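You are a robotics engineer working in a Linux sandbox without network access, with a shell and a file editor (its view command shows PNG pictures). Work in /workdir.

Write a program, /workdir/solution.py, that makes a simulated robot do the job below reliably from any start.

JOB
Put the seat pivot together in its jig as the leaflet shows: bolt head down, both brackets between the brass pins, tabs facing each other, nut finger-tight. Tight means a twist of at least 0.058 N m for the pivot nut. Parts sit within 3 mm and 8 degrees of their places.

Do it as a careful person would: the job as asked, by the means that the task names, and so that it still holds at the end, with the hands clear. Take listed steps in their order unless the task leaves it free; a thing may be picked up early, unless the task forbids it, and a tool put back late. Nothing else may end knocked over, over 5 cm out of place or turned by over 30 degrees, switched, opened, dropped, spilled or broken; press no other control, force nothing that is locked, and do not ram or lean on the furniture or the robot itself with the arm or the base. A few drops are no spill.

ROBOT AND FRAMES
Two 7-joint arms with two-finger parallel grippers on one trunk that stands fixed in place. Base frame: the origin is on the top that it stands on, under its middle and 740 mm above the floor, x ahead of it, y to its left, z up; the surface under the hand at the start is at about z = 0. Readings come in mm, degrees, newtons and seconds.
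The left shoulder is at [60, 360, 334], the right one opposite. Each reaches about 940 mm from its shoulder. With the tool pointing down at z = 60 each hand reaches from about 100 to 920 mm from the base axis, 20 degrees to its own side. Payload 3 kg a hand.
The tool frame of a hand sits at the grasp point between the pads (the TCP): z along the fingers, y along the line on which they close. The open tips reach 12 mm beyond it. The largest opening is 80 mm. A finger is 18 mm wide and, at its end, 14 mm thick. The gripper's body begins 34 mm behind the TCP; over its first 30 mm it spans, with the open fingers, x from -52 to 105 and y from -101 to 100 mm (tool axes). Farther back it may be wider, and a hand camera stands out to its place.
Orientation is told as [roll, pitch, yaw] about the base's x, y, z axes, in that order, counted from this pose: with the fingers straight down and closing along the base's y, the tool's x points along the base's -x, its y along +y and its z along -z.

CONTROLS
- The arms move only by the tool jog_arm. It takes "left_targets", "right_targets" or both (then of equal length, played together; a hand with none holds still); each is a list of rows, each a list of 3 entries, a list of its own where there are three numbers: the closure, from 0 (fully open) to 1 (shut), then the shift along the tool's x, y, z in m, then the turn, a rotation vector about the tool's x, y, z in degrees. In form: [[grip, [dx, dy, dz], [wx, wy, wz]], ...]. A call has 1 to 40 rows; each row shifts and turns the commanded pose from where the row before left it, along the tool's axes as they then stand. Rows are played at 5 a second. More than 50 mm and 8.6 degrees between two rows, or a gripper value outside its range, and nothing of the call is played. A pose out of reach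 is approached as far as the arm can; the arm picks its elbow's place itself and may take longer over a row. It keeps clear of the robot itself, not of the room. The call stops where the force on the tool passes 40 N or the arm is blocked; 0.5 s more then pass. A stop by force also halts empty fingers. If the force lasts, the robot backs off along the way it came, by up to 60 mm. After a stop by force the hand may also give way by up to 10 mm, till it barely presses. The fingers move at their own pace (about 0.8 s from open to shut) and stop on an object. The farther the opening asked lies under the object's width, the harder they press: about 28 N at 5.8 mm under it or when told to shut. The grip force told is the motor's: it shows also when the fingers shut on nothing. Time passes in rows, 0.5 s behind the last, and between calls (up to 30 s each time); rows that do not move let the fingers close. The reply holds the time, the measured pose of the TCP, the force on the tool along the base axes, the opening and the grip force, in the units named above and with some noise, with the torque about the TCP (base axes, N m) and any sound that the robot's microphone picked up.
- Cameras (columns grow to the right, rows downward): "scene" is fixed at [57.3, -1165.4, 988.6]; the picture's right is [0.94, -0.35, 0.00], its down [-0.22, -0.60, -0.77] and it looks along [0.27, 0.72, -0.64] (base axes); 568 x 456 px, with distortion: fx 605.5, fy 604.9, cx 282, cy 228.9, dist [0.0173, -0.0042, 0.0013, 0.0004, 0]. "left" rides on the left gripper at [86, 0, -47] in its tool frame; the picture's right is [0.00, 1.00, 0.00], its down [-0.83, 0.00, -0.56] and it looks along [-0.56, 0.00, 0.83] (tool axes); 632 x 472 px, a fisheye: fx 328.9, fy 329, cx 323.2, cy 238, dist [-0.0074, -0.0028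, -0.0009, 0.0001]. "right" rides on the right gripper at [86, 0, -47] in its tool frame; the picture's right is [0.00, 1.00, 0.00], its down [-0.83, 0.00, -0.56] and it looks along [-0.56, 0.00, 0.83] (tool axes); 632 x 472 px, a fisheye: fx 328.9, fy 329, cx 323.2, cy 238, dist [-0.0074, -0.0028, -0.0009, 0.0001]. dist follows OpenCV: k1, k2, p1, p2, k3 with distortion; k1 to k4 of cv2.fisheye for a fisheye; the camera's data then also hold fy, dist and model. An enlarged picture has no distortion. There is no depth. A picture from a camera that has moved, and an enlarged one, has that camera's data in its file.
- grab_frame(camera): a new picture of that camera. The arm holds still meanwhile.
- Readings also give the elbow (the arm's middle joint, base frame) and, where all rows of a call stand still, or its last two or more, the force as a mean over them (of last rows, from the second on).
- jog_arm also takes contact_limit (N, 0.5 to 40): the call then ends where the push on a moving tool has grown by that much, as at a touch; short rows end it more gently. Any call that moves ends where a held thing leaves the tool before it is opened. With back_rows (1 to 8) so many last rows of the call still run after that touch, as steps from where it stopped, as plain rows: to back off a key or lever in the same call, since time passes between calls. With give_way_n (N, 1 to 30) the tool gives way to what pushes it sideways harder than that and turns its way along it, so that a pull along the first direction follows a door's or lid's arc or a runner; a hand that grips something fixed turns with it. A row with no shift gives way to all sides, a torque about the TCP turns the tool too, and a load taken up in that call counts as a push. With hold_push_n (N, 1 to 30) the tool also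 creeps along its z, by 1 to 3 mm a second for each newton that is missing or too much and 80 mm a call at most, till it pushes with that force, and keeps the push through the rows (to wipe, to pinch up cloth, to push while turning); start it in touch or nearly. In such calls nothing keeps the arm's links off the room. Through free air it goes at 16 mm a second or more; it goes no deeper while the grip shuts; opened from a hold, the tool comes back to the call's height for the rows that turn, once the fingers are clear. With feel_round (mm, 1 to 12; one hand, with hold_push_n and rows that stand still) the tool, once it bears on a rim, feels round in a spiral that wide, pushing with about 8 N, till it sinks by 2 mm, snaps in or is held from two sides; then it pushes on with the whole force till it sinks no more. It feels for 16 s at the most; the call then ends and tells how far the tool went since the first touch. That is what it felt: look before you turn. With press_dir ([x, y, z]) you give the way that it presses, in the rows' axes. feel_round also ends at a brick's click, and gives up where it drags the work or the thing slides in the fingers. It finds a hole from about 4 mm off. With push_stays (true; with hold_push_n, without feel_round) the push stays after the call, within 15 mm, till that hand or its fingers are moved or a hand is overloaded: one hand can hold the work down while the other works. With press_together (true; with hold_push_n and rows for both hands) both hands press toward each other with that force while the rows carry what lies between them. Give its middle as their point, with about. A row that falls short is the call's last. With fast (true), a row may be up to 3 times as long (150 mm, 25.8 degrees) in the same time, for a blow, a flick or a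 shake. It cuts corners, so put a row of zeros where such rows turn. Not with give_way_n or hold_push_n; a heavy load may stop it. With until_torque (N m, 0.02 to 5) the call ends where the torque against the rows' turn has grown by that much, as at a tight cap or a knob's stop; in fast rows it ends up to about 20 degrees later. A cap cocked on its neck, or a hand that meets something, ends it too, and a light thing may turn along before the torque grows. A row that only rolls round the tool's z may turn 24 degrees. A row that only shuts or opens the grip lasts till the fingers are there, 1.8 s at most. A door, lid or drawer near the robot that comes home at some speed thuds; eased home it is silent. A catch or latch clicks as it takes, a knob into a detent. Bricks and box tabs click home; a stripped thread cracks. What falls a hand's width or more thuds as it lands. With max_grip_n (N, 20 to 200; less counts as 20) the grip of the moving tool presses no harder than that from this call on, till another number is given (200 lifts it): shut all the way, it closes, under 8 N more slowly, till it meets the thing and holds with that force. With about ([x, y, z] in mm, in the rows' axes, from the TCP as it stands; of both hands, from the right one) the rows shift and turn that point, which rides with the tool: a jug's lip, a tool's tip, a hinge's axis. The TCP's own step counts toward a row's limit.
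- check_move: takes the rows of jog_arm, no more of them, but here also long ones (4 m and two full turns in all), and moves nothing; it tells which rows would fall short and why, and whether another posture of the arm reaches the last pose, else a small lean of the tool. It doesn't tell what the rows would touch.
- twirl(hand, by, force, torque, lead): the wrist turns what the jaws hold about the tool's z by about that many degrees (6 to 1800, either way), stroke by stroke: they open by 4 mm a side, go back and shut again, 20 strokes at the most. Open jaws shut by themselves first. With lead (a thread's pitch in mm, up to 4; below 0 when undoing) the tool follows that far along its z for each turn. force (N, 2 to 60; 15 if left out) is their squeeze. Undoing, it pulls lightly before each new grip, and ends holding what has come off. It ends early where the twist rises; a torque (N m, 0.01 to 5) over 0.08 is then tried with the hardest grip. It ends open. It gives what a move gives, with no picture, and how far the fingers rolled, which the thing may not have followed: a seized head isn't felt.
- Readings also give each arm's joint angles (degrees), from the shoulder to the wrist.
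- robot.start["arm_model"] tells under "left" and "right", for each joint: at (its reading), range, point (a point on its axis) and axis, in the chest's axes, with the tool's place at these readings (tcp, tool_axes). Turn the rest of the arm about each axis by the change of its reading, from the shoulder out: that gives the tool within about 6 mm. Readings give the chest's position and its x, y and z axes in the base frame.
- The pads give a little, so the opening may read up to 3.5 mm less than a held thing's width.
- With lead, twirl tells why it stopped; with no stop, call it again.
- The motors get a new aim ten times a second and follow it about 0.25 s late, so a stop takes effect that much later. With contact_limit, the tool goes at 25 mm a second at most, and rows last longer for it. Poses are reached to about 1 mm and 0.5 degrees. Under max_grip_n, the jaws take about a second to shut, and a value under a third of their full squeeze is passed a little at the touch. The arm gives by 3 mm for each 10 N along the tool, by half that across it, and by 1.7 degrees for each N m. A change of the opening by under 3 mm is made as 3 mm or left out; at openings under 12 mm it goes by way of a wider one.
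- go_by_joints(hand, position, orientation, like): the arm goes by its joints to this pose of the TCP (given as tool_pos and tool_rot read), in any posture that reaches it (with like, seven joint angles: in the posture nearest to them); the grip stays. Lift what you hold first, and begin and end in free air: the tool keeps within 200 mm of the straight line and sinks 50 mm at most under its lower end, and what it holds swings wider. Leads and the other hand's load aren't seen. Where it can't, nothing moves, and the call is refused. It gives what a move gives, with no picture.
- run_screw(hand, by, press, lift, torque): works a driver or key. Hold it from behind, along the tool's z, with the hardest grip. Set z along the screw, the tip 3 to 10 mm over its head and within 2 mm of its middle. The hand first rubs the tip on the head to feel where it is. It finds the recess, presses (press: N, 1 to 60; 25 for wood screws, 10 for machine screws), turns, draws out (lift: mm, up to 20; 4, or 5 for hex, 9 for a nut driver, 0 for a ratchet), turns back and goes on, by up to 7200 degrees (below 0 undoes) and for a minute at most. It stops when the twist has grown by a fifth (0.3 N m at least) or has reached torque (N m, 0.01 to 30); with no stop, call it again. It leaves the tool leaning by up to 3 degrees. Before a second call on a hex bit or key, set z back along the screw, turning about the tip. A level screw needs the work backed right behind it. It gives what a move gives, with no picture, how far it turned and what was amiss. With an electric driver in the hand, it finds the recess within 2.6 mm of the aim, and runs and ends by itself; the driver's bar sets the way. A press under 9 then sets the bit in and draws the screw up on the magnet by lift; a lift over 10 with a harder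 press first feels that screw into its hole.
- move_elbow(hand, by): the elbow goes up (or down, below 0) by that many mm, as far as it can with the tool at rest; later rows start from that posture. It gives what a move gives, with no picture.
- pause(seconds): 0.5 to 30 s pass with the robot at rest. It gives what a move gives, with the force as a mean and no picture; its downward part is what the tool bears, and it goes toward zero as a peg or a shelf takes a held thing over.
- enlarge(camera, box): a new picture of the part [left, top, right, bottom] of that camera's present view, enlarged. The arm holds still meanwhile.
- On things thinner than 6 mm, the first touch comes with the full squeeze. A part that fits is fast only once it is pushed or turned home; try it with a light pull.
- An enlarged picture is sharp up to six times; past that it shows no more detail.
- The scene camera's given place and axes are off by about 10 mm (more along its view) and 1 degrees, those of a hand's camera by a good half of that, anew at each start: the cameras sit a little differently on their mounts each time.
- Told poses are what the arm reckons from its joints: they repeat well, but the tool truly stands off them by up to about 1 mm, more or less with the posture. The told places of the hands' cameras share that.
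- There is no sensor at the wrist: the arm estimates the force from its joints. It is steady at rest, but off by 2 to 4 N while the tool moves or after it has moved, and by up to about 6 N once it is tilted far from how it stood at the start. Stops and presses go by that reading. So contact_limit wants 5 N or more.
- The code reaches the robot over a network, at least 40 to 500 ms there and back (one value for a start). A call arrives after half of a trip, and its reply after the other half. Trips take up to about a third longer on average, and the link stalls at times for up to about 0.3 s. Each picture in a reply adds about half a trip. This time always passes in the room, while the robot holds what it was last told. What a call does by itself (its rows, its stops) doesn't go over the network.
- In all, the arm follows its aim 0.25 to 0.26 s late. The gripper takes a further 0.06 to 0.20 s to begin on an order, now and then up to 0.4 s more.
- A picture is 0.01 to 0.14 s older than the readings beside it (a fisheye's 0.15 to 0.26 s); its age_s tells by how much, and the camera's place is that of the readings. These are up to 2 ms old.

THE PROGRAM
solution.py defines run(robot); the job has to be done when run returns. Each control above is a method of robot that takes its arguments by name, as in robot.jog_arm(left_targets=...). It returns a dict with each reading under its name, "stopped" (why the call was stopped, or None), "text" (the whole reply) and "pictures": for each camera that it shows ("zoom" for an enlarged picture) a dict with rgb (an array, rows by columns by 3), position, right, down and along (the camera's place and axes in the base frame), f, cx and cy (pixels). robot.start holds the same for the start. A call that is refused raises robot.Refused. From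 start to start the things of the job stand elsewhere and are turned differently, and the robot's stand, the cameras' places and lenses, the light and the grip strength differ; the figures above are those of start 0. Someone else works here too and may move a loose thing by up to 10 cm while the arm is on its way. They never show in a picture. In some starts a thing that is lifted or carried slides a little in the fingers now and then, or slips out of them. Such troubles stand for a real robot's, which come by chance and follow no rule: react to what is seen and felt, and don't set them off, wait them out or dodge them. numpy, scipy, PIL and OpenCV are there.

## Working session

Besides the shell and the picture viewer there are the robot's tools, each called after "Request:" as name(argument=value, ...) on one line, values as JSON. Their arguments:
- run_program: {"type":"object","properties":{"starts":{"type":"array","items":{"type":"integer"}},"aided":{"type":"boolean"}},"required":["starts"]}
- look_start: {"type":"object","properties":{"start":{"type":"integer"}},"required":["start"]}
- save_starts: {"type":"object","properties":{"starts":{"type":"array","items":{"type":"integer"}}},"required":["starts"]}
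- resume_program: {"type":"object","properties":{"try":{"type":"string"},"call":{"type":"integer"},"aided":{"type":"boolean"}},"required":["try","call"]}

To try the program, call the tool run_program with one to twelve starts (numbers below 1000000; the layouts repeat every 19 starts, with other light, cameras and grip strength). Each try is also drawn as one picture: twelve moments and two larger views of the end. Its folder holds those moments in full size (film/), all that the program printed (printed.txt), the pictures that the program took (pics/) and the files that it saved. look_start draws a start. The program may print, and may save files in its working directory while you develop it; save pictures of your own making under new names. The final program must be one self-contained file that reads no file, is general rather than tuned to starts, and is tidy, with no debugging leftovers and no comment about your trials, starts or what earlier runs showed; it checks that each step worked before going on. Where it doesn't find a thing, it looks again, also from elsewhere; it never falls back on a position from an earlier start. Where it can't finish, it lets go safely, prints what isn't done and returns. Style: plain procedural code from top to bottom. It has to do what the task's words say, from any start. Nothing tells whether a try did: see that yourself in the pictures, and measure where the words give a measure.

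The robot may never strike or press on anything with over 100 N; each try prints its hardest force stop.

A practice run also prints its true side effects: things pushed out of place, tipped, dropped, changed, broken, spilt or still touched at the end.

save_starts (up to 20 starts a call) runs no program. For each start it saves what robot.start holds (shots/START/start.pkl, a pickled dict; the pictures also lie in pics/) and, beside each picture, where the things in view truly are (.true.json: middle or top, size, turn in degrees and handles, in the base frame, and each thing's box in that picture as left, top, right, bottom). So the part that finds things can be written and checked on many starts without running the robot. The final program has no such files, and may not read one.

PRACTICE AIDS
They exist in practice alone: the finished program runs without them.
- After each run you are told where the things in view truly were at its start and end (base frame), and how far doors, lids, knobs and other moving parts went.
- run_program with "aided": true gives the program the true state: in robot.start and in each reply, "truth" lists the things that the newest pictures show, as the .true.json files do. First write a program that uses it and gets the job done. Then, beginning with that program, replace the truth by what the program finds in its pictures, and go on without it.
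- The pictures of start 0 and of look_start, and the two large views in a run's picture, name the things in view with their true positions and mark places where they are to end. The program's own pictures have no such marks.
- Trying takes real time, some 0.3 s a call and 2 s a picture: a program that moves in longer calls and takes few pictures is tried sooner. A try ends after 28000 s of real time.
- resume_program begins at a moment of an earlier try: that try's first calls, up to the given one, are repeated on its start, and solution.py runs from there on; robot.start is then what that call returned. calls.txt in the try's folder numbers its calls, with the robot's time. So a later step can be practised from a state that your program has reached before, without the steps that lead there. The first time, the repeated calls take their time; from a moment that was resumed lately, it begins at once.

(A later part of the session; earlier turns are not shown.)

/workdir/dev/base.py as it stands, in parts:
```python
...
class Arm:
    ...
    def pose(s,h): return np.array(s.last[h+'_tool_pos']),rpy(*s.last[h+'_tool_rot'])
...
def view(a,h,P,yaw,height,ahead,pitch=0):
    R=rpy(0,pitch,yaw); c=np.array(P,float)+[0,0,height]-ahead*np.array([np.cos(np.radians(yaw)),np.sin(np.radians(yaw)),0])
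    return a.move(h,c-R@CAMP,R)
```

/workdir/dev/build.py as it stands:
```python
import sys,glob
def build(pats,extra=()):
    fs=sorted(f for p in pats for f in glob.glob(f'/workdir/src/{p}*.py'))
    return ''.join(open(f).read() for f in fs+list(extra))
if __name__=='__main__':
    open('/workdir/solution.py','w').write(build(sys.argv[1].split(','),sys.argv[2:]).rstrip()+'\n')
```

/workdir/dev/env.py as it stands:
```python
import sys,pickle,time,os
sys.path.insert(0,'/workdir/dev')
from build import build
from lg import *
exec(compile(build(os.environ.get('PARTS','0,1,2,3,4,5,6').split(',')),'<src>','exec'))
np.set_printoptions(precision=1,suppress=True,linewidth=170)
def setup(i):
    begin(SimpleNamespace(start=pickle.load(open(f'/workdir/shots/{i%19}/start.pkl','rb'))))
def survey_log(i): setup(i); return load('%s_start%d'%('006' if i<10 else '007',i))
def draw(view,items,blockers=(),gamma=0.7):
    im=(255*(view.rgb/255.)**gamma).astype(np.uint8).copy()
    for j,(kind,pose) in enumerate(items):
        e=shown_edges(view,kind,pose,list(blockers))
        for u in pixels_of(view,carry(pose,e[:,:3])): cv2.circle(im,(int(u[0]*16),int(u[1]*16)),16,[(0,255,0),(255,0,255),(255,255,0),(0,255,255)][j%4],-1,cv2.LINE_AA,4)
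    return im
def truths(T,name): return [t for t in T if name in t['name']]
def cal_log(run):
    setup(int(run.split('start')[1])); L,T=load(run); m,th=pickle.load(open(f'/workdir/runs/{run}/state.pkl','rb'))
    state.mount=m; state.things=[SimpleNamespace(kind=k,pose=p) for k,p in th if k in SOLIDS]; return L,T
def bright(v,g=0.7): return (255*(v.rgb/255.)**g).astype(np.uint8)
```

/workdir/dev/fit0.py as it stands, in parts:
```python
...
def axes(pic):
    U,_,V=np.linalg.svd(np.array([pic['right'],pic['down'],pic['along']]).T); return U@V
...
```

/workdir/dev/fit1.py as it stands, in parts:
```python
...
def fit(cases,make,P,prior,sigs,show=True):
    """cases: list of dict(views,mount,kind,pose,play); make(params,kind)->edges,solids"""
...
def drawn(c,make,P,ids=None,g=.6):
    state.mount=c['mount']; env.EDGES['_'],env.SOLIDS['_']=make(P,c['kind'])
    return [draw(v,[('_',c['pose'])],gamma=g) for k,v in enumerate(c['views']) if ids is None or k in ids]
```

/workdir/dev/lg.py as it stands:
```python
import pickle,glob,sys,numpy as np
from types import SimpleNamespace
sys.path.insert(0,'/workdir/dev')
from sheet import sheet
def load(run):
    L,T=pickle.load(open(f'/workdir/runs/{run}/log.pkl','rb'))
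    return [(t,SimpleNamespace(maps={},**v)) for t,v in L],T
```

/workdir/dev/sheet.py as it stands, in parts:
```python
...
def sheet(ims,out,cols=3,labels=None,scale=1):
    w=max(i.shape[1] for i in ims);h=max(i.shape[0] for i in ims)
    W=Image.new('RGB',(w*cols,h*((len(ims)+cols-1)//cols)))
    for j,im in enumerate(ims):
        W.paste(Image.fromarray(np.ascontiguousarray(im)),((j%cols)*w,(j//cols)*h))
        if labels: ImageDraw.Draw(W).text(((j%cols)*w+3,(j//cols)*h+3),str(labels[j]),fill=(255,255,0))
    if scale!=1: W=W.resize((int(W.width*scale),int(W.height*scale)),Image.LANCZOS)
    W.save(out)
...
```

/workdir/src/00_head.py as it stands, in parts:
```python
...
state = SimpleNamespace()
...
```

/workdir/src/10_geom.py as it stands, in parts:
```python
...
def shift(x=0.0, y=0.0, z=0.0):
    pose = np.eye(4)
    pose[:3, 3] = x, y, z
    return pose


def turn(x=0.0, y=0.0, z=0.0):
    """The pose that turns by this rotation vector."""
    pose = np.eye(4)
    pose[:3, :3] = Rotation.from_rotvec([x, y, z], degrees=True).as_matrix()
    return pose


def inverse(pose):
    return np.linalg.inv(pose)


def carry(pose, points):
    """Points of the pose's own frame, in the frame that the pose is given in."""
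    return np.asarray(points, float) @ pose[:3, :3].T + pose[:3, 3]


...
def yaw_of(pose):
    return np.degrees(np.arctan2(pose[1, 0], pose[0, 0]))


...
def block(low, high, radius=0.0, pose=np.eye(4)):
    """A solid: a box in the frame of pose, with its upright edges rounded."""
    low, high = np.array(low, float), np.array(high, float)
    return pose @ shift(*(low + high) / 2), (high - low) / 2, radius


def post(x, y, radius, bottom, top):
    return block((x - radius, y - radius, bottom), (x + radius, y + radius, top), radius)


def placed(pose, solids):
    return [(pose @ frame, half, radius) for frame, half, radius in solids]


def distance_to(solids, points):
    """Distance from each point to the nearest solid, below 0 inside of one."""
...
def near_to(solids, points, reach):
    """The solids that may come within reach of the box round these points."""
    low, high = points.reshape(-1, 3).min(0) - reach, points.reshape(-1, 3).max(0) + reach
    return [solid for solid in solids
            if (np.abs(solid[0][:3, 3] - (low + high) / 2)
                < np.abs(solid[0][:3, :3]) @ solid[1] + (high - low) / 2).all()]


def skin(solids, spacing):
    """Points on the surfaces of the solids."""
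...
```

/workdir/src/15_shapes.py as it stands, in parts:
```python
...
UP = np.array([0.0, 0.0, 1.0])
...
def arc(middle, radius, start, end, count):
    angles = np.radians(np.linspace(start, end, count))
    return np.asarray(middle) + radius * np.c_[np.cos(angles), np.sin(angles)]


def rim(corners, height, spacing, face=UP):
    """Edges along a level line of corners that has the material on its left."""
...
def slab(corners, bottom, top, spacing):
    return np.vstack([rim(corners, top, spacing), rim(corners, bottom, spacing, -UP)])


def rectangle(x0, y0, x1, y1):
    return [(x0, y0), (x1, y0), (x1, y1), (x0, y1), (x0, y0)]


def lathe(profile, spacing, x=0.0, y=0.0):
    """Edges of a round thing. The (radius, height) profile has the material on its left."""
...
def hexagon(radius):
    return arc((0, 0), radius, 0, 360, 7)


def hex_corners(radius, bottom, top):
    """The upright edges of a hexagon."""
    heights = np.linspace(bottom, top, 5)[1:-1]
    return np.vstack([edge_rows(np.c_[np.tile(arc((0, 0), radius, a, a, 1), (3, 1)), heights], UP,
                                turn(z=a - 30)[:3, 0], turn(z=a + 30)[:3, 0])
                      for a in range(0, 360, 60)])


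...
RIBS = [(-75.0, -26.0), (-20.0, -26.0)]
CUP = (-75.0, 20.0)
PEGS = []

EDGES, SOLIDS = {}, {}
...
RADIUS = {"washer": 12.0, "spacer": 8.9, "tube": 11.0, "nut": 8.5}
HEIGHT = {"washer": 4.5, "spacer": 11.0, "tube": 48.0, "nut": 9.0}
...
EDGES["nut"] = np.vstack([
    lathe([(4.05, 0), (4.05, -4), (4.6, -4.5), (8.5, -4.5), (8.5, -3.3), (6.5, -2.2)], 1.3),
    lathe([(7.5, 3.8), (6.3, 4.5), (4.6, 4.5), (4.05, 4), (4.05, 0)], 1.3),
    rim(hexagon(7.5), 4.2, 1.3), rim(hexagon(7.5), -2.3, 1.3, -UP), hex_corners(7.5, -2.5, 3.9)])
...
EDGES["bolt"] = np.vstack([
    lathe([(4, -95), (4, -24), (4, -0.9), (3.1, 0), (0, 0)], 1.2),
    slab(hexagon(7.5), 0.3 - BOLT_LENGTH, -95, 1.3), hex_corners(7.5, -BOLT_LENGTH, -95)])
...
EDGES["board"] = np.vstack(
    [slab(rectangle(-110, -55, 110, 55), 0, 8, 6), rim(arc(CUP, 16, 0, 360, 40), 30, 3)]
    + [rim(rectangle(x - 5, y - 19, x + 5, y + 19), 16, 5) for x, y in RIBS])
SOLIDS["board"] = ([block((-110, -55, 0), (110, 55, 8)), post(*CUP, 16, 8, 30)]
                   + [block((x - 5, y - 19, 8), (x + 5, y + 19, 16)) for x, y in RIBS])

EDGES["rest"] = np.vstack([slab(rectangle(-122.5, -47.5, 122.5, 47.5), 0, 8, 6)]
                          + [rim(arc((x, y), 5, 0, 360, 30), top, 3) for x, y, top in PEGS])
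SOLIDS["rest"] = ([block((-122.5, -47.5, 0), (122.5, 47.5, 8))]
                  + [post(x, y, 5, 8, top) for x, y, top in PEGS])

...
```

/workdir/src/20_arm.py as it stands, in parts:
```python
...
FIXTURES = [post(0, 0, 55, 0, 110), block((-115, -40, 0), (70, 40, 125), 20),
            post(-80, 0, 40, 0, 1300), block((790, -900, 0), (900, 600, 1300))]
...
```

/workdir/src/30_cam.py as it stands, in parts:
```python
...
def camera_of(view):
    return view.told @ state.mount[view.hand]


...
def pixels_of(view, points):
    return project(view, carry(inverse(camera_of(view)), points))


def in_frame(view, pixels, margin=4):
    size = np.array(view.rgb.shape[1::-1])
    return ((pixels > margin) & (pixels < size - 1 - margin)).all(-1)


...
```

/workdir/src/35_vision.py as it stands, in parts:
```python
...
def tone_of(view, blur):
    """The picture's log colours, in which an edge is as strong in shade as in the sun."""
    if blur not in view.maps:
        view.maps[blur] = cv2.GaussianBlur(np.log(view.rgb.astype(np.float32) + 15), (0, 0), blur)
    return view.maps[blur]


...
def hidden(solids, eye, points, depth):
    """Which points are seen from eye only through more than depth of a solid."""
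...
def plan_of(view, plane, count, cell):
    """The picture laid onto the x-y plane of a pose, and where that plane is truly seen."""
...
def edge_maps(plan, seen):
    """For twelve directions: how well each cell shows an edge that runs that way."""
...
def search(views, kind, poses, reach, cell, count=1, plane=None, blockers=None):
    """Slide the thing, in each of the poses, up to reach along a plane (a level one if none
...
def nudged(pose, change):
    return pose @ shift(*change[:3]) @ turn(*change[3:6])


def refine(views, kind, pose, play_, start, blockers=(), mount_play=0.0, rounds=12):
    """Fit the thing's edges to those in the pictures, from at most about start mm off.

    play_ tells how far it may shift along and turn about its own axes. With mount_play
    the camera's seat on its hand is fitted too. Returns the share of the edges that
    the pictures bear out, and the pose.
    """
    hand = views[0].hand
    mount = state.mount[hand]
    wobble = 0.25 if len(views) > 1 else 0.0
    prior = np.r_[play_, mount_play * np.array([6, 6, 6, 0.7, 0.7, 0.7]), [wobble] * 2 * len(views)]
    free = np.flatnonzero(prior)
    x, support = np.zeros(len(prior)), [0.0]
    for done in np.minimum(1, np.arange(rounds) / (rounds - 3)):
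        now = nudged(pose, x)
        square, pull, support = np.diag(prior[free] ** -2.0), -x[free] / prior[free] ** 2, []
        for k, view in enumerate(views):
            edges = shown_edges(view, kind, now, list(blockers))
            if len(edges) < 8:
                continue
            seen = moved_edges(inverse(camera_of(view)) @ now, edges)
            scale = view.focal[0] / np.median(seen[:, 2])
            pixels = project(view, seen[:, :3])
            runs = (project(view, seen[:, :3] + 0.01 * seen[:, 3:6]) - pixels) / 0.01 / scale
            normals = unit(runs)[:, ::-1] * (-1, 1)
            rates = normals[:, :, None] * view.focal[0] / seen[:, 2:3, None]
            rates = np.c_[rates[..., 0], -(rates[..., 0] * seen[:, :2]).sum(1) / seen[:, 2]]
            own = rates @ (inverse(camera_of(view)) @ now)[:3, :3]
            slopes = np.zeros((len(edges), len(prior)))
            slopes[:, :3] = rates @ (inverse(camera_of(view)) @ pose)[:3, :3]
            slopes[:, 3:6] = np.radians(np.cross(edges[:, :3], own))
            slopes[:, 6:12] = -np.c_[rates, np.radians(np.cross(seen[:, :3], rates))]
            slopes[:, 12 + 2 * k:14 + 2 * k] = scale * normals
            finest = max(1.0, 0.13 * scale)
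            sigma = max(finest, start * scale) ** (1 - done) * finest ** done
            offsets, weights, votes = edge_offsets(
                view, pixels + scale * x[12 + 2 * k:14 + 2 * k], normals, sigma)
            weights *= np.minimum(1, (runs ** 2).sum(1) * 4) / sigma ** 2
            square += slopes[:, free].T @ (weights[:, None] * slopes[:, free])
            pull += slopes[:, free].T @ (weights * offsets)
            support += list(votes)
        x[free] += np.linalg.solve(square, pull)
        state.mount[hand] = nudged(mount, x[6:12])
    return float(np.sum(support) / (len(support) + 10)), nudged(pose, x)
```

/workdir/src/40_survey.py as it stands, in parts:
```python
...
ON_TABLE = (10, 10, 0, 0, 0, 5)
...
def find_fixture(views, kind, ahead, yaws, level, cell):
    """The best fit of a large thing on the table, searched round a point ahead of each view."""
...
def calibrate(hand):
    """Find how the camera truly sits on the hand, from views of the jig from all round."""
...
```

View /workdir/v/a.png

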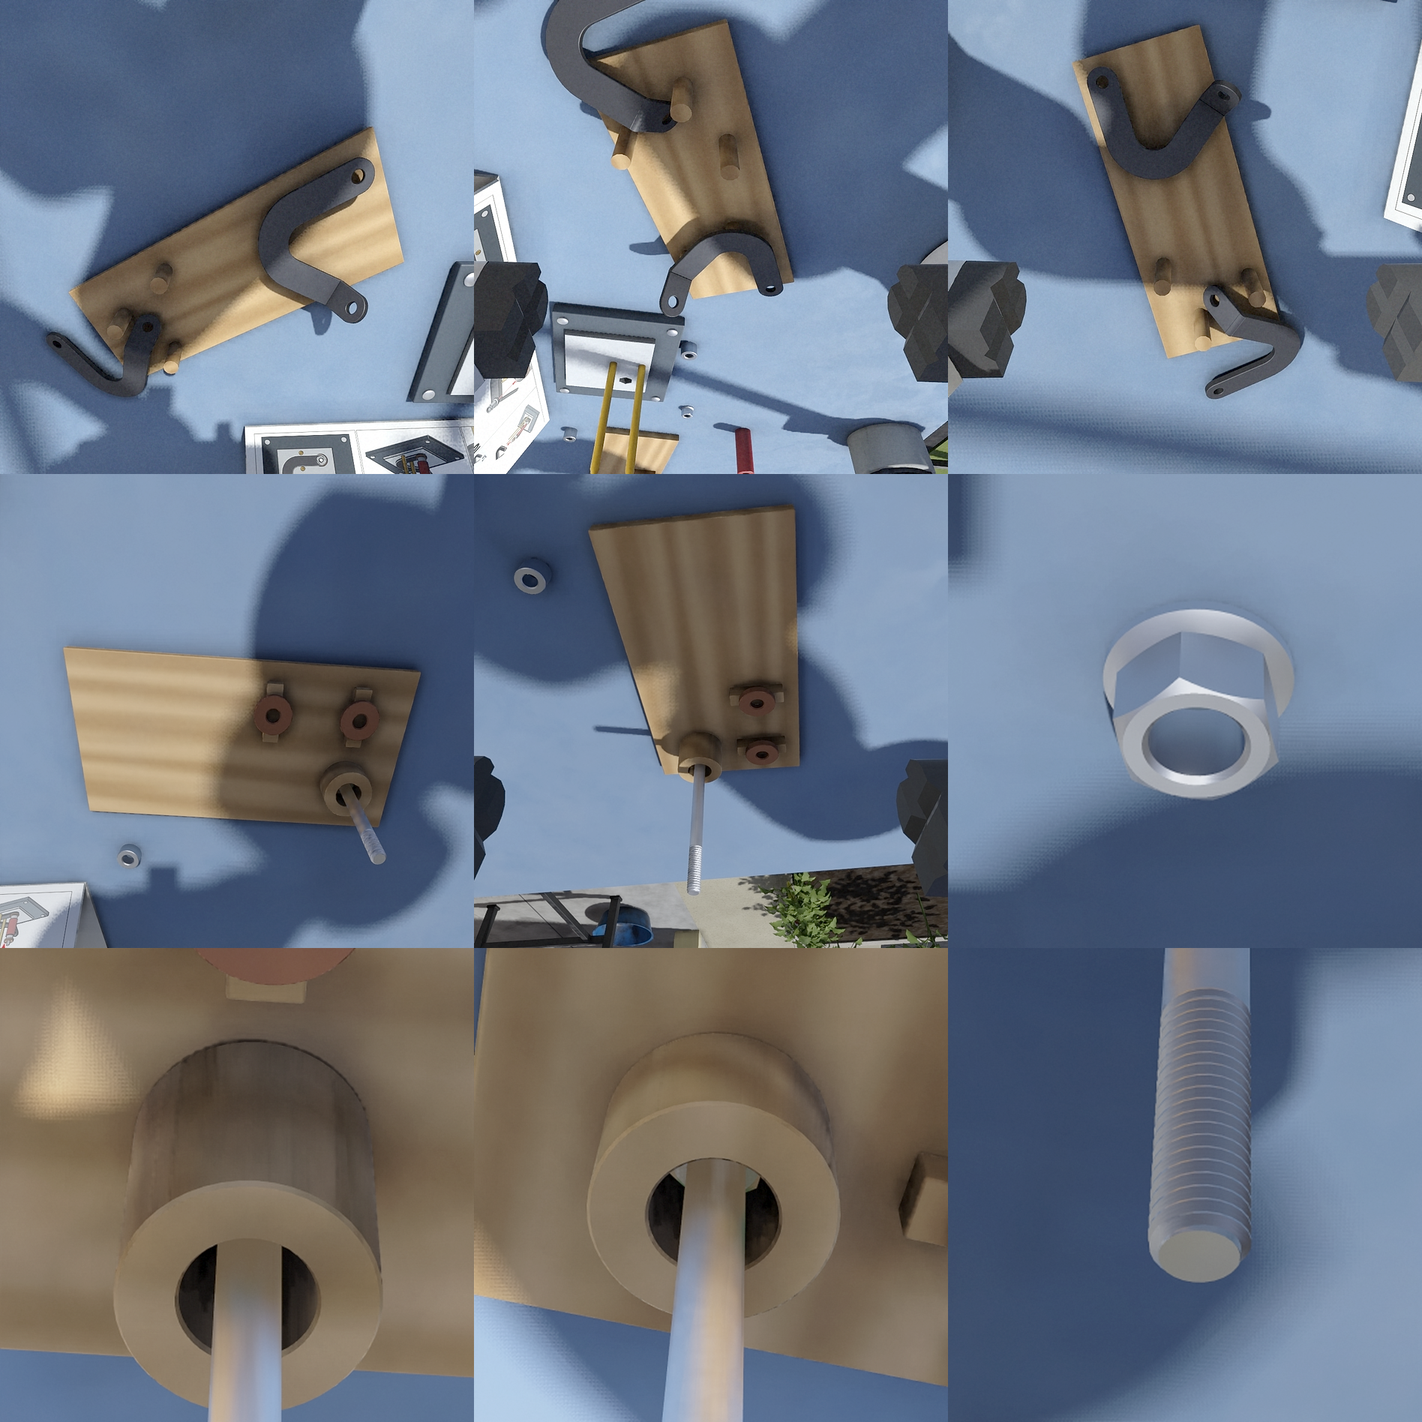

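```bash
cd /workdir/dev; cat > m_misc.py <<'E'
from fit1 import *
def back(v,u,z):
    C=camera_of(v); d=C[:3,:3]@np.r_[(np.array(u)-v.middle)/v.focal,1]; return C[:3,3]+d*(z-C[2,3])/d[2]
SG=[2,2,1.5,1.5,1,1,.7,.7,.5,.5,.3,.3,.2,.2,.15,.15,.13,.13]
L,T=cal_log('009_start13'); V=[v for t,v in L if t in('rest','upper')]; t=truths(T,'rest')[0]
s,p=refine(V,'rest',shift(*t['centre'][:2])@turn(z=t['yaw']),ON_TABLE,2); print(s,p[:3,3],yaw_of(p))
R=[v for t,v in L if t=='rest']; G=[carry(inverse(p),back(R[0],np.array(u)/.75,42)) for u in((160,283),(115,328),(170,367))]; print(G)
def mk(q,kind):
    pg=[(q['x%d'%i],q['y%d'%i]) for i in range(3)]
    return np.vstack([slab(rectangle(-q['a'],-q['b'],q['a'],q['b']),0,q['h'],6)]+[lathe([(q['r'],12),(q['r'],q['top']),(0,q['top'])],2,x,y) for x,y in pg]),[block((-122,-47,0),(122,47,8))]+[post(x,y,q['r'],8,q['top']) for x,y in pg]
P=dict(a=122.5,b=47.5,h=8,r=5,top=42,**{k+str(i):G[i][j] for i in range(3) for j,k in enumerate('xy')})
c=dict(views=V,mount=state.mount,kind='',pose=p,play=(2,2,0,0,0,1)); P=fit([c],mk,P,dict.fromkeys(P,2),SG); ims=drawn(c,mk,P,(5,))
cs=[];cn=[];cb=[]
for run in('009_start13','009_start3'):
    L,T=cal_log(run); t=truths(T,'board')[0]; V=[v for t,v in L if t=='board']+[v for t,v in L if t=='bolt'][:3]
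    s,p=refine(V,'board',shift(*t['centre'][:2])@turn(z=t['yaw']),ON_TABLE,2); cs.append(dict(views=V,mount=state.mount,kind='',pose=p,play=(2,2,0,0,0,1),block=placed(p,[post(*CUP,4,8,108)]+[post(x,y,12,16,20.5) for x,y in RIBS])))
    t=truths(T,'nut')[0]; V=[v for t,v in L if t=='nut']; s,p=refine(V,'nut',shift(*t['centre'][:2],4.5)@turn(z=t['yaw']),(2,2,.5,0,0,10),1); print('nut',s,p[:3,3],yaw_of(p),t['yaw']); cn.append(dict(views=V,mount=state.mount,kind='',pose=p,play=(2,2,1,0,0,5)))
    t=truths(T,'bolt')[0]; V=[v for t,v in L if t=='bolt'][3:]; s,p=refine(V,'bolt',shift(*t['centre'][:2],108.3)@turn(z=t['yaw']),(2,2,1,0,0,0),1); print('bolt',s,p[:3,3],t['centre']); cb.append(dict(views=V,mount=state.mount,kind='',pose=p,play=(2,2,1,0,0,0)))
def mk(q,kind):
    return np.vstack([slab(rectangle(-q['a'],-q['b'],q['a'],q['b']),0,q['h'],6),lathe([(q['R'],8),(q['R'],q['top']),(q['r'],q['top']),(q['r'],q['top']-3)],2,q['cx'],q['cy'])]+[rim(rectangle(x-q['w'],q['ry']-q['l'],x+q['w'],q['ry']+q['l']),16,1.5) for x in(q['r0'],q['r1'])]),[block((-110,-55,0),(110,55,8)),post(q['cx'],q['cy'],q['R'],8,q['top'])]
P=dict(a=110,b=55,h=8,R=16,r=8.5,top=30,cx=-75,cy=20,r0=-75,r1=-20,ry=-26,w=5,l=19); P=fit(cs,mk,P,dict.fromkeys(P,2),SG); ims+=drawn(cs[0],mk,P,(0,))
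def mk(q,kind):
    return np.vstack([lathe([(4.05,0),(4.05,-4),(4.6,-4.5),(q['R'],-4.5),(q['R'],q['f1']),(6.5,q['f2'])],1.3),lathe([(7.5,3.8),(q['rt'],q['top']),(q['rm'],q['top']),(q['rb'],q['zb']),(q['rb'],0)],1.3),rim(hexagon(q['hx']),q['hz'],1.3),rim(hexagon(q['hx']),q['hb'],1.3,-UP),hex_corners(q['hx'],-2.5,3.9)]),SOLIDS['nut']
P=dict(R=8.5,f1=-3.3,f2=-2.2,rt=6.3,top=4.5,rm=4.6,rb=4.05,zb=4,hx=7.5,hz=4.2,hb=-2.3); pr=dict.fromkeys(P,.5); pr['top']=pr['f2']=0; P=fit(cn,mk,P,pr,SG[6:]); ims+=drawn(cn[0],mk,P,(0,)); print([c['pose'][2,3] for c in cn])
def mk(q,kind): return lathe([(q['r'],-24),(q['r'],q['z']),(q['rt'],0),(0,0)],1.2),SOLIDS['bolt']
P=dict(r=4,z=-.9,rt=3.1); P=fit(cb,mk,P,dict.fromkeys(P,.5),SG[6:]); ims+=drawn(cb[0],mk,P,(0,)); print([c['pose'][2,3] for c in cb])
sheet(ims,'../v/a.png',2,scale=.9)
E
python3 m_misc.py
```

```text
0.6426669955253601 [ 331.7 -411.8    0. ] -63.4981321574256
[array([ 41.8, -28.4,  42. ]), array([ 90.1, -14.2,  42. ]), array([70.8, 33.2, 42. ])]
a=122.51(0.06) b=47.48(0.03) h=7.16(0.09) r=5.91(0.01) top=41.80(0.06) x0=43.63(0.07) y0=-27.53(0.04) x1=92.23(0.07) y1=-11.67(0.04) x2=70.06(0.07) y2=33.44(0.04)
[0.68, 0.7, 0.64, 0.61, 0.68, 0.6, 0.77, 0.7]
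nut 0.6867477893829346 [285.2 -34.6   5.1] 10.761741891151035 11.0
bolt 0.7290292382240295 [369.2 230.1 108.6] [370.0, 229.0, 58.0]
nut 0.6630330681800842 [440.8  11.4   5.2] -9.34582602319443 -9.0
bolt 0.6419448852539062 [334.7 133.5 108.8] [335.0, 134.0, 58.0]
a=109.81(0.04) b=54.89(0.03) h=7.79(0.07) R=16.01(0.01) r=8.25(0.01) top=29.84(0.03) cx=-74.90(0.04) cy=19.95(0.05) r0=-74.87(0.05) r1=-19.98(0.07) ry=-26.11(0.05) w=4.99(0.03) l=17.96(0.04)
[0.82, 0.73, 0.78, 0.76, 0.76, 0.77, 0.79, 0.79, 0.79, 0.6, 0.7, 0.75]
R=8.54(0.02) f1=-3.43(0.04) rt=6.33(0.01) rm=4.66(0.02) rb=4.14(0.02) zb=3.90(0.04) hx=7.53(0.01) hz=4.11(0.03) hb=-2.28(0.05)
[0.69, 0.78, 0.7, 0.68, 0.74, 0.68]
[np.float64(4.806723224032676), np.float64(4.858852608541673)]
r=3.99(0.01) z=-1.22(0.07) rt=3.16(0.02)
[0.71, 0.8, 0.77, 0.61]
[np.float64(108.6320545154717), np.float64(108.89526285993514)]
```

View /workdir/v/a.png

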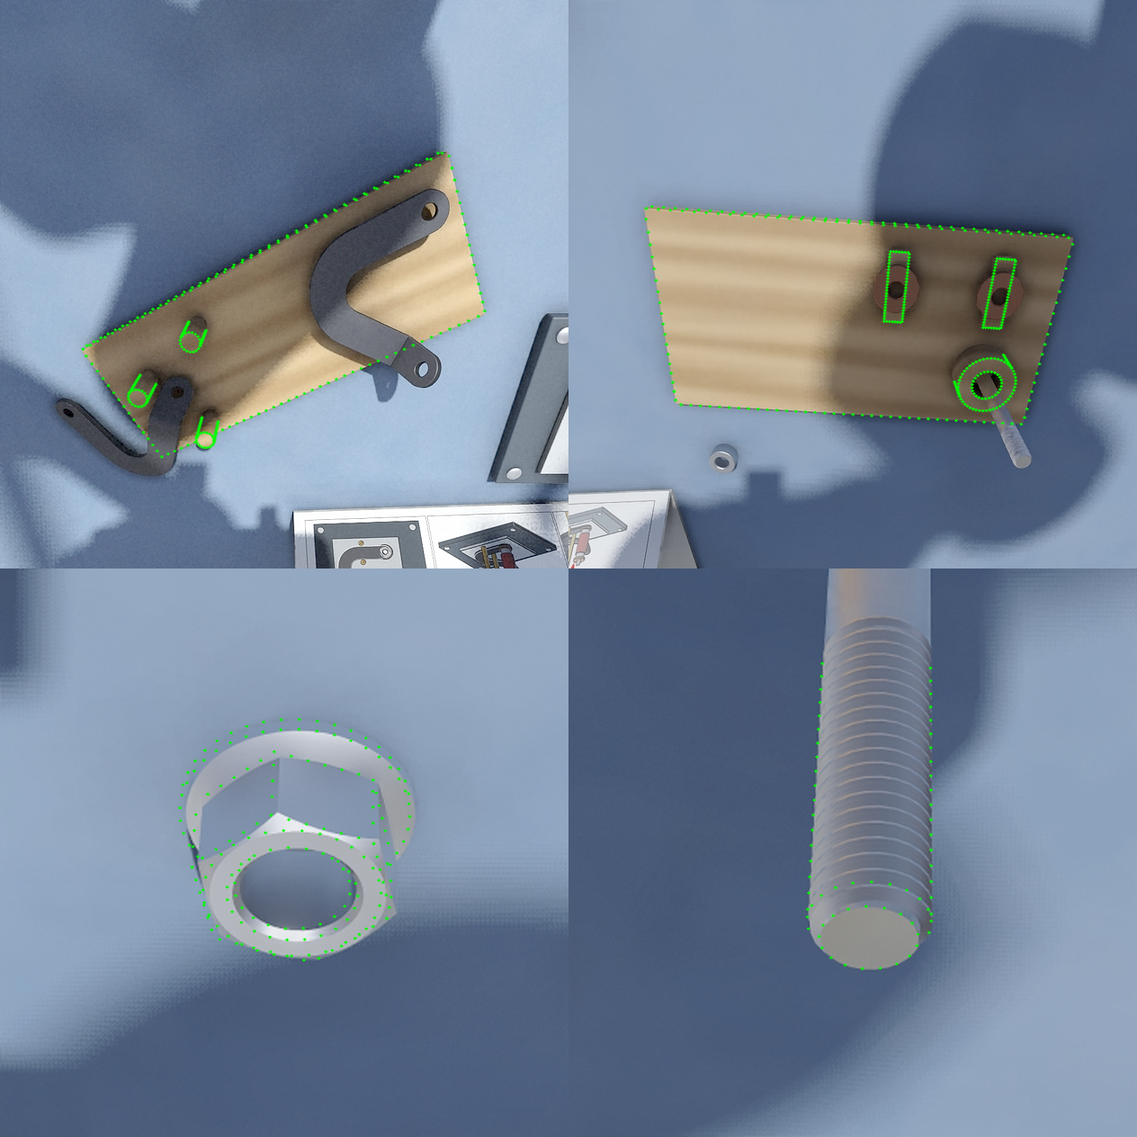

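```bash
cd /workdir; python3 - <<'E'
s=open('src/15_shapes.py').read()
s=s.replace("PEGS = []","PEGS = [(x + along, y, top) for x, y in ((43.7, -27.5), (92.2, -11.7), (70.0, 33.4))\n        for along, top in ((0, 42), (-130, 20))]")
s=s.replace("y - 19, x + 5, y + 19","y - 18, x + 5, y + 18").replace("y - 19, 8), (x + 5, y + 19","y - 18, 8), (x + 5, y + 18")
s=s.replace("rim(arc(CUP, 16, 0, 360, 40), 30, 3)]","rim(arc(CUP, 16, 0, 360, 40), 30, 3),\n     rim(arc(CUP, 8.25, 360, 0, 40), 30, 3)]")
s=s.replace("+ [rim(arc((x, y), 5, 0, 360, 30), top, 3) for x, y, top in PEGS])","+ [rim(arc((x, y), 6, 0, 360, 30), top, 3) for x, y, top in PEGS[::2]])")
s=s.replace("post(x, y, 5, 8, top)","post(x, y, 6, 8, top)")
s=s.replace("(4, -0.9), (3.1, 0)","(4, -1.1), (3.15, 0)")
s=s.replace("lathe([(7.5, 3.8), (6.3, 4.5), (4.6, 4.5), (4.05, 4), (4.05, 0)], 1.3)","lathe([(7.5, 3.8), (6.3, 4.5), (4.65, 4.5), (4.1, 3.9), (4.1, 0)], 1.3)")
s=s.replace("lathe([(4.05, 0), (4.05, -4), (4.6, -4.5), (8.5, -4.5), (8.5, -3.3), (6.5, -2.2)], 1.3)","lathe([(4.1, 0), (4.1, -3.9), (4.65, -4.5), (8.5, -4.5), (8.5, -3.4), (6.5, -2.2)], 1.3)")
open('src/15_shapes.py','w').write(s)
s=open('src/35_vision.py').read()
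s=s.replace('''def refine(views, kind, pose, play_, start, blockers=(), mount_play=0.0, rounds=12):
    """Fit the thing's edges to those in the pictures, from at most about start mm off.

    play_ tells how far it may shift along and turn about its own axes. With mount_play
    the camera's seat on its hand is fitted too. Returns the share of the edges that
    the pictures bear out, and the pose.
    """
    hand = views[0].hand
    mount = state.mount[hand]
    wobble = 0.25 if len(views) > 1 else 0.0
    prior = np.r_[play_,''','''def refine(views, kind, pose, slack, start, blockers=(), about=None, mount_play=0.0, rounds=12,
           wobble=0.35):
    """Fit the thing's edges to those in the pictures, from at most about start mm off.

    slack tells how far it may shift along and turn about the axes of the pose about (its
    own if none is given). Several views may each be off by about wobble mm. With mount_play
    the camera's seat on its hand is fitted too. Returns the share of the edges that the
    pictures bear out, and the pose.
    """
    hand = views[0].hand
    mount = state.mount[hand]
    about = pose if about is None else about
    inner = inverse(about) @ pose
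    wobble *= len(views) > 1
    prior = np.r_[slack,''')
s=s.replace("        now = nudged(pose, x)\n","        now = nudged(about, x) @ inner\n")
s=s.replace('''            own = rates @ (inverse(camera_of(view)) @ now)[:3, :3]
''','''            own = rates @ (inverse(camera_of(view)) @ nudged(about, x))[:3, :3]
''')
s=s.replace("rates @ (inverse(camera_of(view)) @ pose)[:3, :3]","rates @ (inverse(camera_of(view)) @ about)[:3, :3]")
s=s.replace("np.cross(edges[:, :3], own)","np.cross(carry(inner, edges[:, :3]), own)")
s=s.replace("(len(support) + 10)), nudged(pose, x)","(len(support) + 10)), nudged(about, x) @ inner")
open('src/35_vision.py','w').write(s)
E
cd dev; cat >> env.py <<'E'
def rough_log(i):
    """survey log with the mounts roughly fitted to the true boards"""
    L,T=survey_log(i); f=f'/workdir/dev/cache/rough{i}.pkl'
    if not os.path.exists(f):
        W=[v for t,v in L if t=='wide']; th=[]
        for h,kind,V in(('left','board',W[:2]),('right','rest',W[2:])):
            t=truths(T,{'rest':'bracket rest'}.get(kind,kind))[0]; p=shift(*t['centre'][:2])@turn(z=t['yaw'])
            q=max([refine([v],kind,search([v],kind,[p],30,2)[0][1],ON_TABLE,3) for v in V],key=lambda r:r[0])[1]
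            state.mount[h]=shift(*V[0].told[:3,:3].T@(p[:3,3]-q[:3,3])); refine(V,kind,p,(.3,.3,0,0,0,.3),4,mount_play=1,rounds=20); th.append((kind,p))
        th+=[('leaflet',find_fixture(W[1:3],"leaflet",270,range(-120,-60,2),0,4)[1]),('jig',find_fixture(W[1:3],'jig',0,range(-100,-80,2),14,3)[1])]
        os.makedirs('/workdir/dev/cache',exist_ok=True); pickle.dump((state.mount,th),open(f,'wb'))
    state.mount,th=pickle.load(open(f,'rb')); state.things=[SimpleNamespace(kind=k,pose=p) for k,p in th]; return L,T
E
python3 -c "
from env import *
for i in range(19): rough_log(i)
L,T=rough_log(6); S=[v for t,v in L if t=='survey']; print([v.focal for v in S])
sheet([draw(v,[(t.kind,t.pose) for t in state.things]) for v in S],'../v/a.png',4,scale=.7)"
```

```text
[array([644.4, 644.4]), array([717.3, 717.3]), array([645.6, 645.6]), array([718.4, 718.4]), array([646., 646.]), array([720.6, 720.6]), array([645.4, 645.4]), array([719.2, 719.2])]
```

View /workdir/v/a.png

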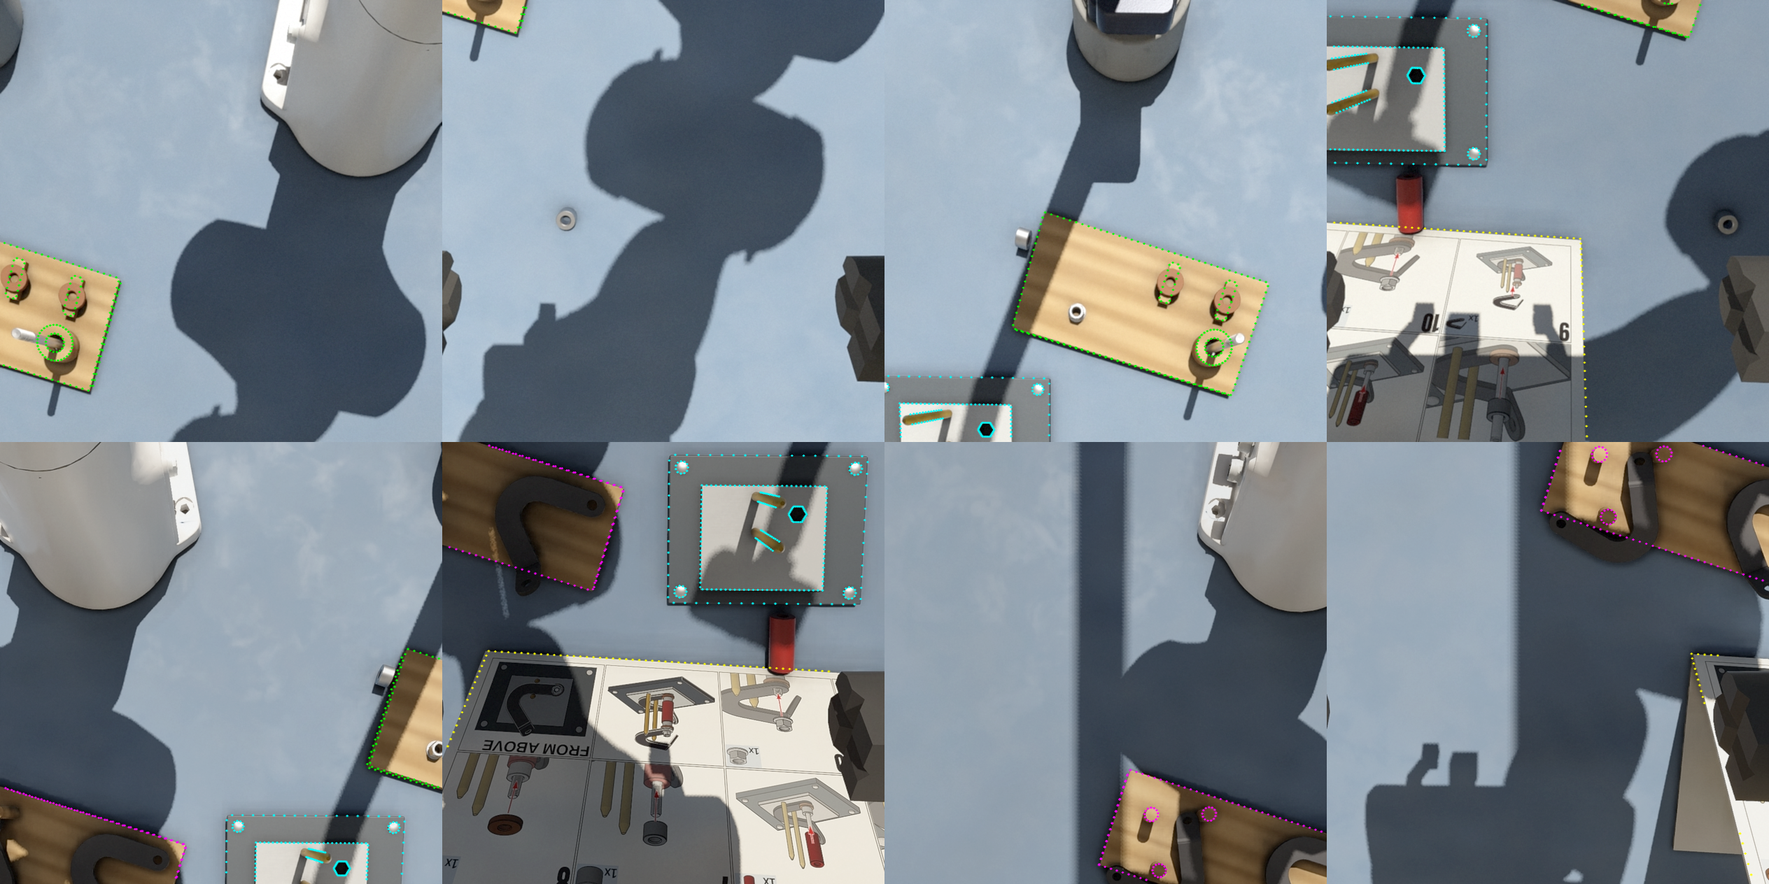

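```bash
cd /workdir; cat > src/45_find.py <<'E'
# ---------------------------------------------------------------- finding the parts

SMALL = ("washer", "spacer", "tube", "nut")
FIXED = ("leaflet", "jig", "board", "rest")


def solids_of(*kinds):
    return [solid for thing in state.things if thing.kind in kinds
            for solid in placed(thing.pose, SOLIDS[thing.kind])]


def level_at(x, y):
    """The height of what a small thing would rest on here."""
    levels = np.array([16.0, 10.0, 8.0])
    probes = np.c_[np.tile((x, y), (3, 1)), levels - 1]
    return levels[distance_to(solids_of("jig", "board", "rest"), probes) < 0].max(initial=0.0)


def resting_poses(kind, level):
    """The ways in which a small part may rest on this level: upright ones, then lying ones."""
    upright = [shift(z=level + HEIGHT[kind] / 2)]
    if kind == "nut":
        upright = [upright[0] @ turn(z=yaw) @ turn(x=flip)
                   for flip in (0, 180) for yaw in range(0, 60, 12)]
    lying = [shift(z=level + RADIUS[kind]) @ turn(z=yaw) @ turn(y=90) for yaw in range(0, 180, 10)]
    return [upright, lying] if kind in ("spacer", "tube") else [upright]


def redness(view, kind, pose):
    """How much redder than grey the picture is on the thing's surface."""
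    pixels = pixels_of(view, carry(pose, 0.8 * skin(SOLIDS[kind], 4)))
    pixels = pixels[in_frame(view, pixels)].astype(int)
    if not len(pixels):
        return 0.0
    return float(np.median(tone_of(view, 1.0)[pixels[:, 1], pixels[:, 0]] @ (1, -0.5, -0.5)))


def sightings_at(view, point, reach, kinds=SMALL):
    """Which small parts fit the picture about point: a list of (merit, kind, pose)."""
    eye = camera_of(view)[:3, 3]
    cell = max(0.5, 1.4 * np.linalg.norm(eye - point) / view.focal[0])
    blockers = near_to(solids_of(*FIXED), np.array([eye, point]), 30)
    levels = {level_at(*point[:2] + step) for step in arc((0, 0), 4, 0, 270, 4)}
    found = []
    for kind in kinds:
        for level in levels:
            for poses in resting_poses(kind, level):
                height = poses[0][2, 3] + (HEIGHT[kind] / 2 if len(poses) == 1 else 0)
                place = eye + (point - eye) * (height - eye[2]) / (point[2] - eye[2])
                score, pose = search([view], kind, [shift(*place[:2]) @ pose for pose in poses],
                                     reach + HEIGHT[kind] / 2, cell, plane=shift(*place))[0]
                support, pose = refine([view], kind, pose, (2, 2, 0.5, 0, 0, 6), 1.5 * cell,
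                                       blockers, shift(*pose[:3, 3]), rounds=7)
                red = redness(view, kind, pose)
                wanted = {"tube": red - 0.5, "washer": red - 0.15}.get(kind, 0.3 - red)
                found.append((support + score + float(np.clip(wanted, -0.5, 0)), kind, pose))
    return sorted(found, key=lambda sighting: -sighting[0])


def spots(view, middle, reach):
    """Places where a small part may lie, as (strength, point): edges run all ways there."""
    plane = shift(middle[0], middle[1], 12)
    plan, seen = plan_of(view, plane, reach, 1.0)
    pooled = [cv2.GaussianBlur(np.maximum(layer, 0) * seen, (0, 0), 6)
              for layer in edge_maps(plan, seen)]
    strength = np.sort(pooled, 0)[:7].mean(0)
    red = cv2.GaussianBlur(plan @ np.float32((1, -0.5, -0.5)) * seen, (0, 0), 6)
    strength += 0.05 * np.clip(red - 0.55, 0, 1)
    rows, columns = np.nonzero((strength == cv2.dilate(strength, np.ones((17, 17))))
                               & (strength > 0.006))
    points = carry(plane, np.c_[columns - reach, rows - reach, 0 * rows])
    eye = camera_of(view)[:3, 3]
    screens = solids_of("leaflet") + FIXTURES + [
        post(60, y, 85, 0, 330) for y in (-360, 360)]
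    clear = ~hidden(screens, eye, points, -2)
    return list(zip(strength[rows, columns][clear], points[clear]))


E
cd dev; cat > t_spots.py <<'E'
from env import *
K={'washer':'washer','spacer':'spacer','tube':'tube','nut':'nut'}
for i in (map(int,sys.argv[1:]) if sys.argv[1:] else range(19)):
    L,T=rough_log(i); S=[v for t,v in L if t=='survey']; t0=time.time(); sp=[]
    for j,v in enumerate(S):
        sp+=[(s,p,v) for s,p in spots(v,((210,480)[j%2],camera_of(v)[1,3]),230)]
    out=[]
    for t in T:
        k=t['name'].split()[-1]
        if k in K:
            m=[s for s,p,v in sp if np.linalg.norm(pixels_of(v,p)-pixels_of(v,np.array(t['centre'])))<(40 if k=='tube' else 12)]
            out.append('%s%.0f'%(k[0],1000*max(m,default=0)))
    a=np.array([s for s,p,v in sp]); print(i,out,[(a>x).sum() for x in(.006,.01,.015,.02)],round(time.time()-t0,1))
E
python3 t_spots.py | sed 's/np.int64//g'
```

```text
0 ['w113', 's148', 't141', 's148', 'w114', 'n112'] [(266), (238), (177), (155)] 2.7
1 ['w100', 's154', 't144', 's157', 'w102', 'n144'] [(238), (213), (172), (156)] 2.7
2 ['w109', 's163', 't83', 's152', 'w115', 'n139'] [(401), (396), (381), (269)] 3.5
3 ['w103', 's140', 't148', 's141', 'w105', 'n104'] [(283), (209), (173), (156)] 3.3
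4 ['w106', 's156', 't145', 's146', 'w105', 'n142'] [(396), (303), (209), (167)] 3.5
5 ['w0', 's136', 't147', 's120', 'w102', 'n117'] [(289), (275), (201), (178)] 3.5
6 ['w100', 's0', 't90', 's150', 'w109', 'n122'] [(295), (229), (211), (206)] 3.5
7 ['w108', 's159', 't133', 's138', 'w107', 'n143'] [(234), (195), (172), (165)] 3.5
8 ['w96', 's140', 't144', 's141', 'w102', 'n129'] [(317), (287), (262), (186)] 2.9
9 ['w105', 's150', 't149', 's142', 'w110', 'n149'] [(363), (283), (200), (173)] 2.7
10 ['w85', 's157', 't125', 's147', 'w91', 'n152'] [(300), (258), (188), (170)] 2.7
11 ['w121', 's151', 't128', 's151', 'w111', 'n126'] [(303), (200), (186), (176)] 2.6
12 ['w0', 's129', 't141', 's133', 'w115', 'n122'] [(226), (206), (191), (181)] 3.0
13 ['w113', 's144', 't139', 's139', 'w133', 'n120'] [(312), (222), (186), (171)] 2.7
14 ['w111', 's127', 't140', 's116', 'w106', 'n118'] [(284), (215), (191), (177)] 2.6
15 ['w116', 's145', 't112', 's146', 'w112', 'n122'] [(270), (238), (203), (161)] 2.7
16 ['w115', 's156', 't116', 's119', 'w116', 'n117'] [(387), (377), (364), (271)] 2.7
17 ['w0', 's134', 't151', 's153', 'w114', 'n127'] [(344), (296), (275), (249)] 2.7
18 ['w73', 's141', 't123', 's144', 'w115', 'n130'] [(349), (290), (233), (181)] 2.7
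```

```bash
cd /workdir; sed -i 's/np.ones((17, 17))/np.ones((11, 11))/; s/strength > 0.006/strength > 0.06/' src/45_find.py; cd dev; cat > t_spots.py <<'E'
from env import *
K={'washer':'washer','spacer':'spacer','tube':'tube','nut':'nut'}
for i in (map(int,sys.argv[1:]) if sys.argv[1:] else range(19)):
    L,T=rough_log(i); S=[v for t,v in L if t=='survey']; t0=time.time(); sp=[]
    for j,v in enumerate(S):
        sp+=[(s,p,v) for s,p in spots(v,((210,480)[j%2],camera_of(v)[1,3]),230)]
    F=[(sightings_at(v,p,5),s) for s,p,v in sp]
    out=[]; tr=[(t['name'].split()[-1],np.array(t['centre'])) for t in T if t['name'].split()[-1] in K]
    for k,c in tr:
        near=[f for fs,s in F for f in fs if np.linalg.norm(f[2][:3,3]-c)<8]
        out.append('%s%.2f/%.2f'%(k[0],max([f[0] for f in near if f[1]==k],default=0),max([f[0] for f in near if f[1]!=k],default=0)))
    fa=sorted([(round(fs[0][0],2),fs[0][1][0],int(fs[0][2][0,3]),int(fs[0][2][1,3])) for fs,s in F if all(np.linalg.norm(fs[0][2][:2,3]-c[:2])>20 for k,c in tr)])[::-1][:3]
    print(i,' '.join(out),str(fa).replace(' ',''),len(sp),round(time.time()-t0,1),flush=True)
E
(python3 t_spots.py 0 1 2 3 4 5 6 7 8 > /tmp/a.txt & python3 t_spots.py 9 10 11 12 13 14 15 16 17 18 >/tmp/b.txt; wait; cat /tmp/a.txt /tmp/b.txt)
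```

```text
0 w1.23/0.74 s1.18/0.81 t1.18/0.00 s1.29/1.23 w1.16/0.92 n1.01/0.96 [(1.18,'s',359,-195),(0.95,'s',463,-545),(0.94,'s',513,-17)] 92 22.8
1 w1.10/0.28 s1.32/1.36 t1.36/0.00 s1.33/1.34 w1.18/0.63 n1.13/0.79 [(1.32,'s',343,-173),(1.3,'w',123,-120),(1.29,'s',343,-175)] 75 19.7
2 w0.89/0.78 s1.18/1.08 t0.99/0.00 s1.27/1.19 w0.96/0.43 n0.89/0.79 [(1.1,'s',220,174),(0.97,'t',295,-536),(0.94,'t',296,-535)] 99 29.7
3 w1.08/0.31 s1.33/0.97 t1.35/0.00 s1.13/1.07 w1.12/0.61 n0.95/0.80 [(1.12,'s',351,-171),(0.83,'s',438,-235),(0.79,'t',351,-335)] 79 22.3
4 w1.09/0.93 s1.33/1.33 t1.34/0.00 s1.27/1.31 w1.15/0.88 n0.99/0.95 [(0.98,'t',411,206),(0.94,'t',409,206),(0.93,'t',326,206)] 103 30.1
5 w0.96/0.47 s1.27/1.28 t1.28/0.00 s1.26/1.24 w1.01/0.39 n0.98/0.94 [(1.31,'w',476,-92),(0.89,'s',311,-372),(0.82,'t',303,-518)] 110 29.9
6 w1.05/0.26 s0.81/0.56 t1.01/-0.19 s1.21/1.11 w1.08/0.77 n1.00/0.93 [(1.02,'s',351,-150),(0.99,'s',351,-148),(0.94,'s',343,-314)] 120 31.6
7 w1.24/0.36 s1.44/1.34 t1.24/0.00 s0.99/1.03 w1.13/0.61 n1.12/0.94 [(1.02,'s',350,-169),(0.97,'s',278,224),(0.92,'s',341,56)] 116 27.6
8 w1.16/0.70 s1.28/1.36 t1.33/0.00 s1.20/1.15 w1.20/0.43 n1.15/0.96 [(0.96,'s',326,153),(0.93,'s',326,153),(0.85,'s',376,-386)] 106 26.3
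9 w1.06/0.49 s1.27/1.20 t1.26/0.00 s1.08/1.03 w1.14/0.38 n0.97/1.00 [(1.07,'s',544,-236),(0.97,'s',606,-297),(0.91,'s',251,292)] 88 23.1
10 w1.08/0.53 s1.32/1.31 t1.25/0.00 s1.31/1.24 w1.04/0.57 n1.19/1.02 [(1.32,'s',358,-194),(1.0,'s',247,-452),(0.99,'s',245,-451)] 70 18.4
11 w1.23/0.82 s1.07/0.78 t1.19/0.00 s1.37/1.36 w1.06/0.76 n1.05/0.91 [(1.17,'s',350,-198),(0.93,'s',573,139),(0.92,'s',548,-282)] 100 31.4
12 w0.86/0.47 s1.35/1.30 t1.37/0.00 s1.36/1.32 w1.16/0.57 n1.06/0.95 [(0.96,'s',559,-317),(0.92,'s',305,-339),(0.85,'s',350,-112)] 79 23.2
13 w1.34/0.45 s1.34/1.36 t1.20/0.00 s1.24/1.19 w1.21/0.93 n1.07/0.98 [(1.23,'s',350,-197),(1.15,'s',350,-174),(1.11,'s',350,-148)] 104 27.2
14 w1.18/0.50 s1.31/1.30 t1.33/0.00 s1.27/1.17 w1.17/0.48 n1.12/1.03 [(0.96,'s',349,-398),(0.95,'s',348,-395),(0.86,'s',350,-333)] 104 27.2
15 w1.07/0.36 s1.26/1.29 t1.22/0.00 s1.29/1.31 w1.14/0.56 n1.01/0.81 [(1.03,'s',316,-394),(1.02,'s',316,-394),(0.95,'s',312,-377)] 96 25.3
16 w1.27/0.81 s1.34/1.27 t1.21/0.00 s1.22/1.18 w0.91/0.80 n1.02/0.96 [(1.06,'t',411,206),(1.05,'s',351,-172),(0.95,'s',534,176)] 118 28.7
17 w1.12/0.60 s1.29/1.30 t1.33/0.00 s1.17/1.17 w1.05/0.55 n1.06/0.84 [(0.94,'s',350,-218),(0.88,'t',327,206),(0.86,'s',549,2)] 93 21.2
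18 w0.89/0.29 s1.29/1.26 t1.18/0.00 s1.22/1.27 w1.01/0.80 n1.09/0.98 [(1.04,'s',284,-455),(0.99,'s',532,-464),(0.89,'s',476,-57)] 78 19.0
```

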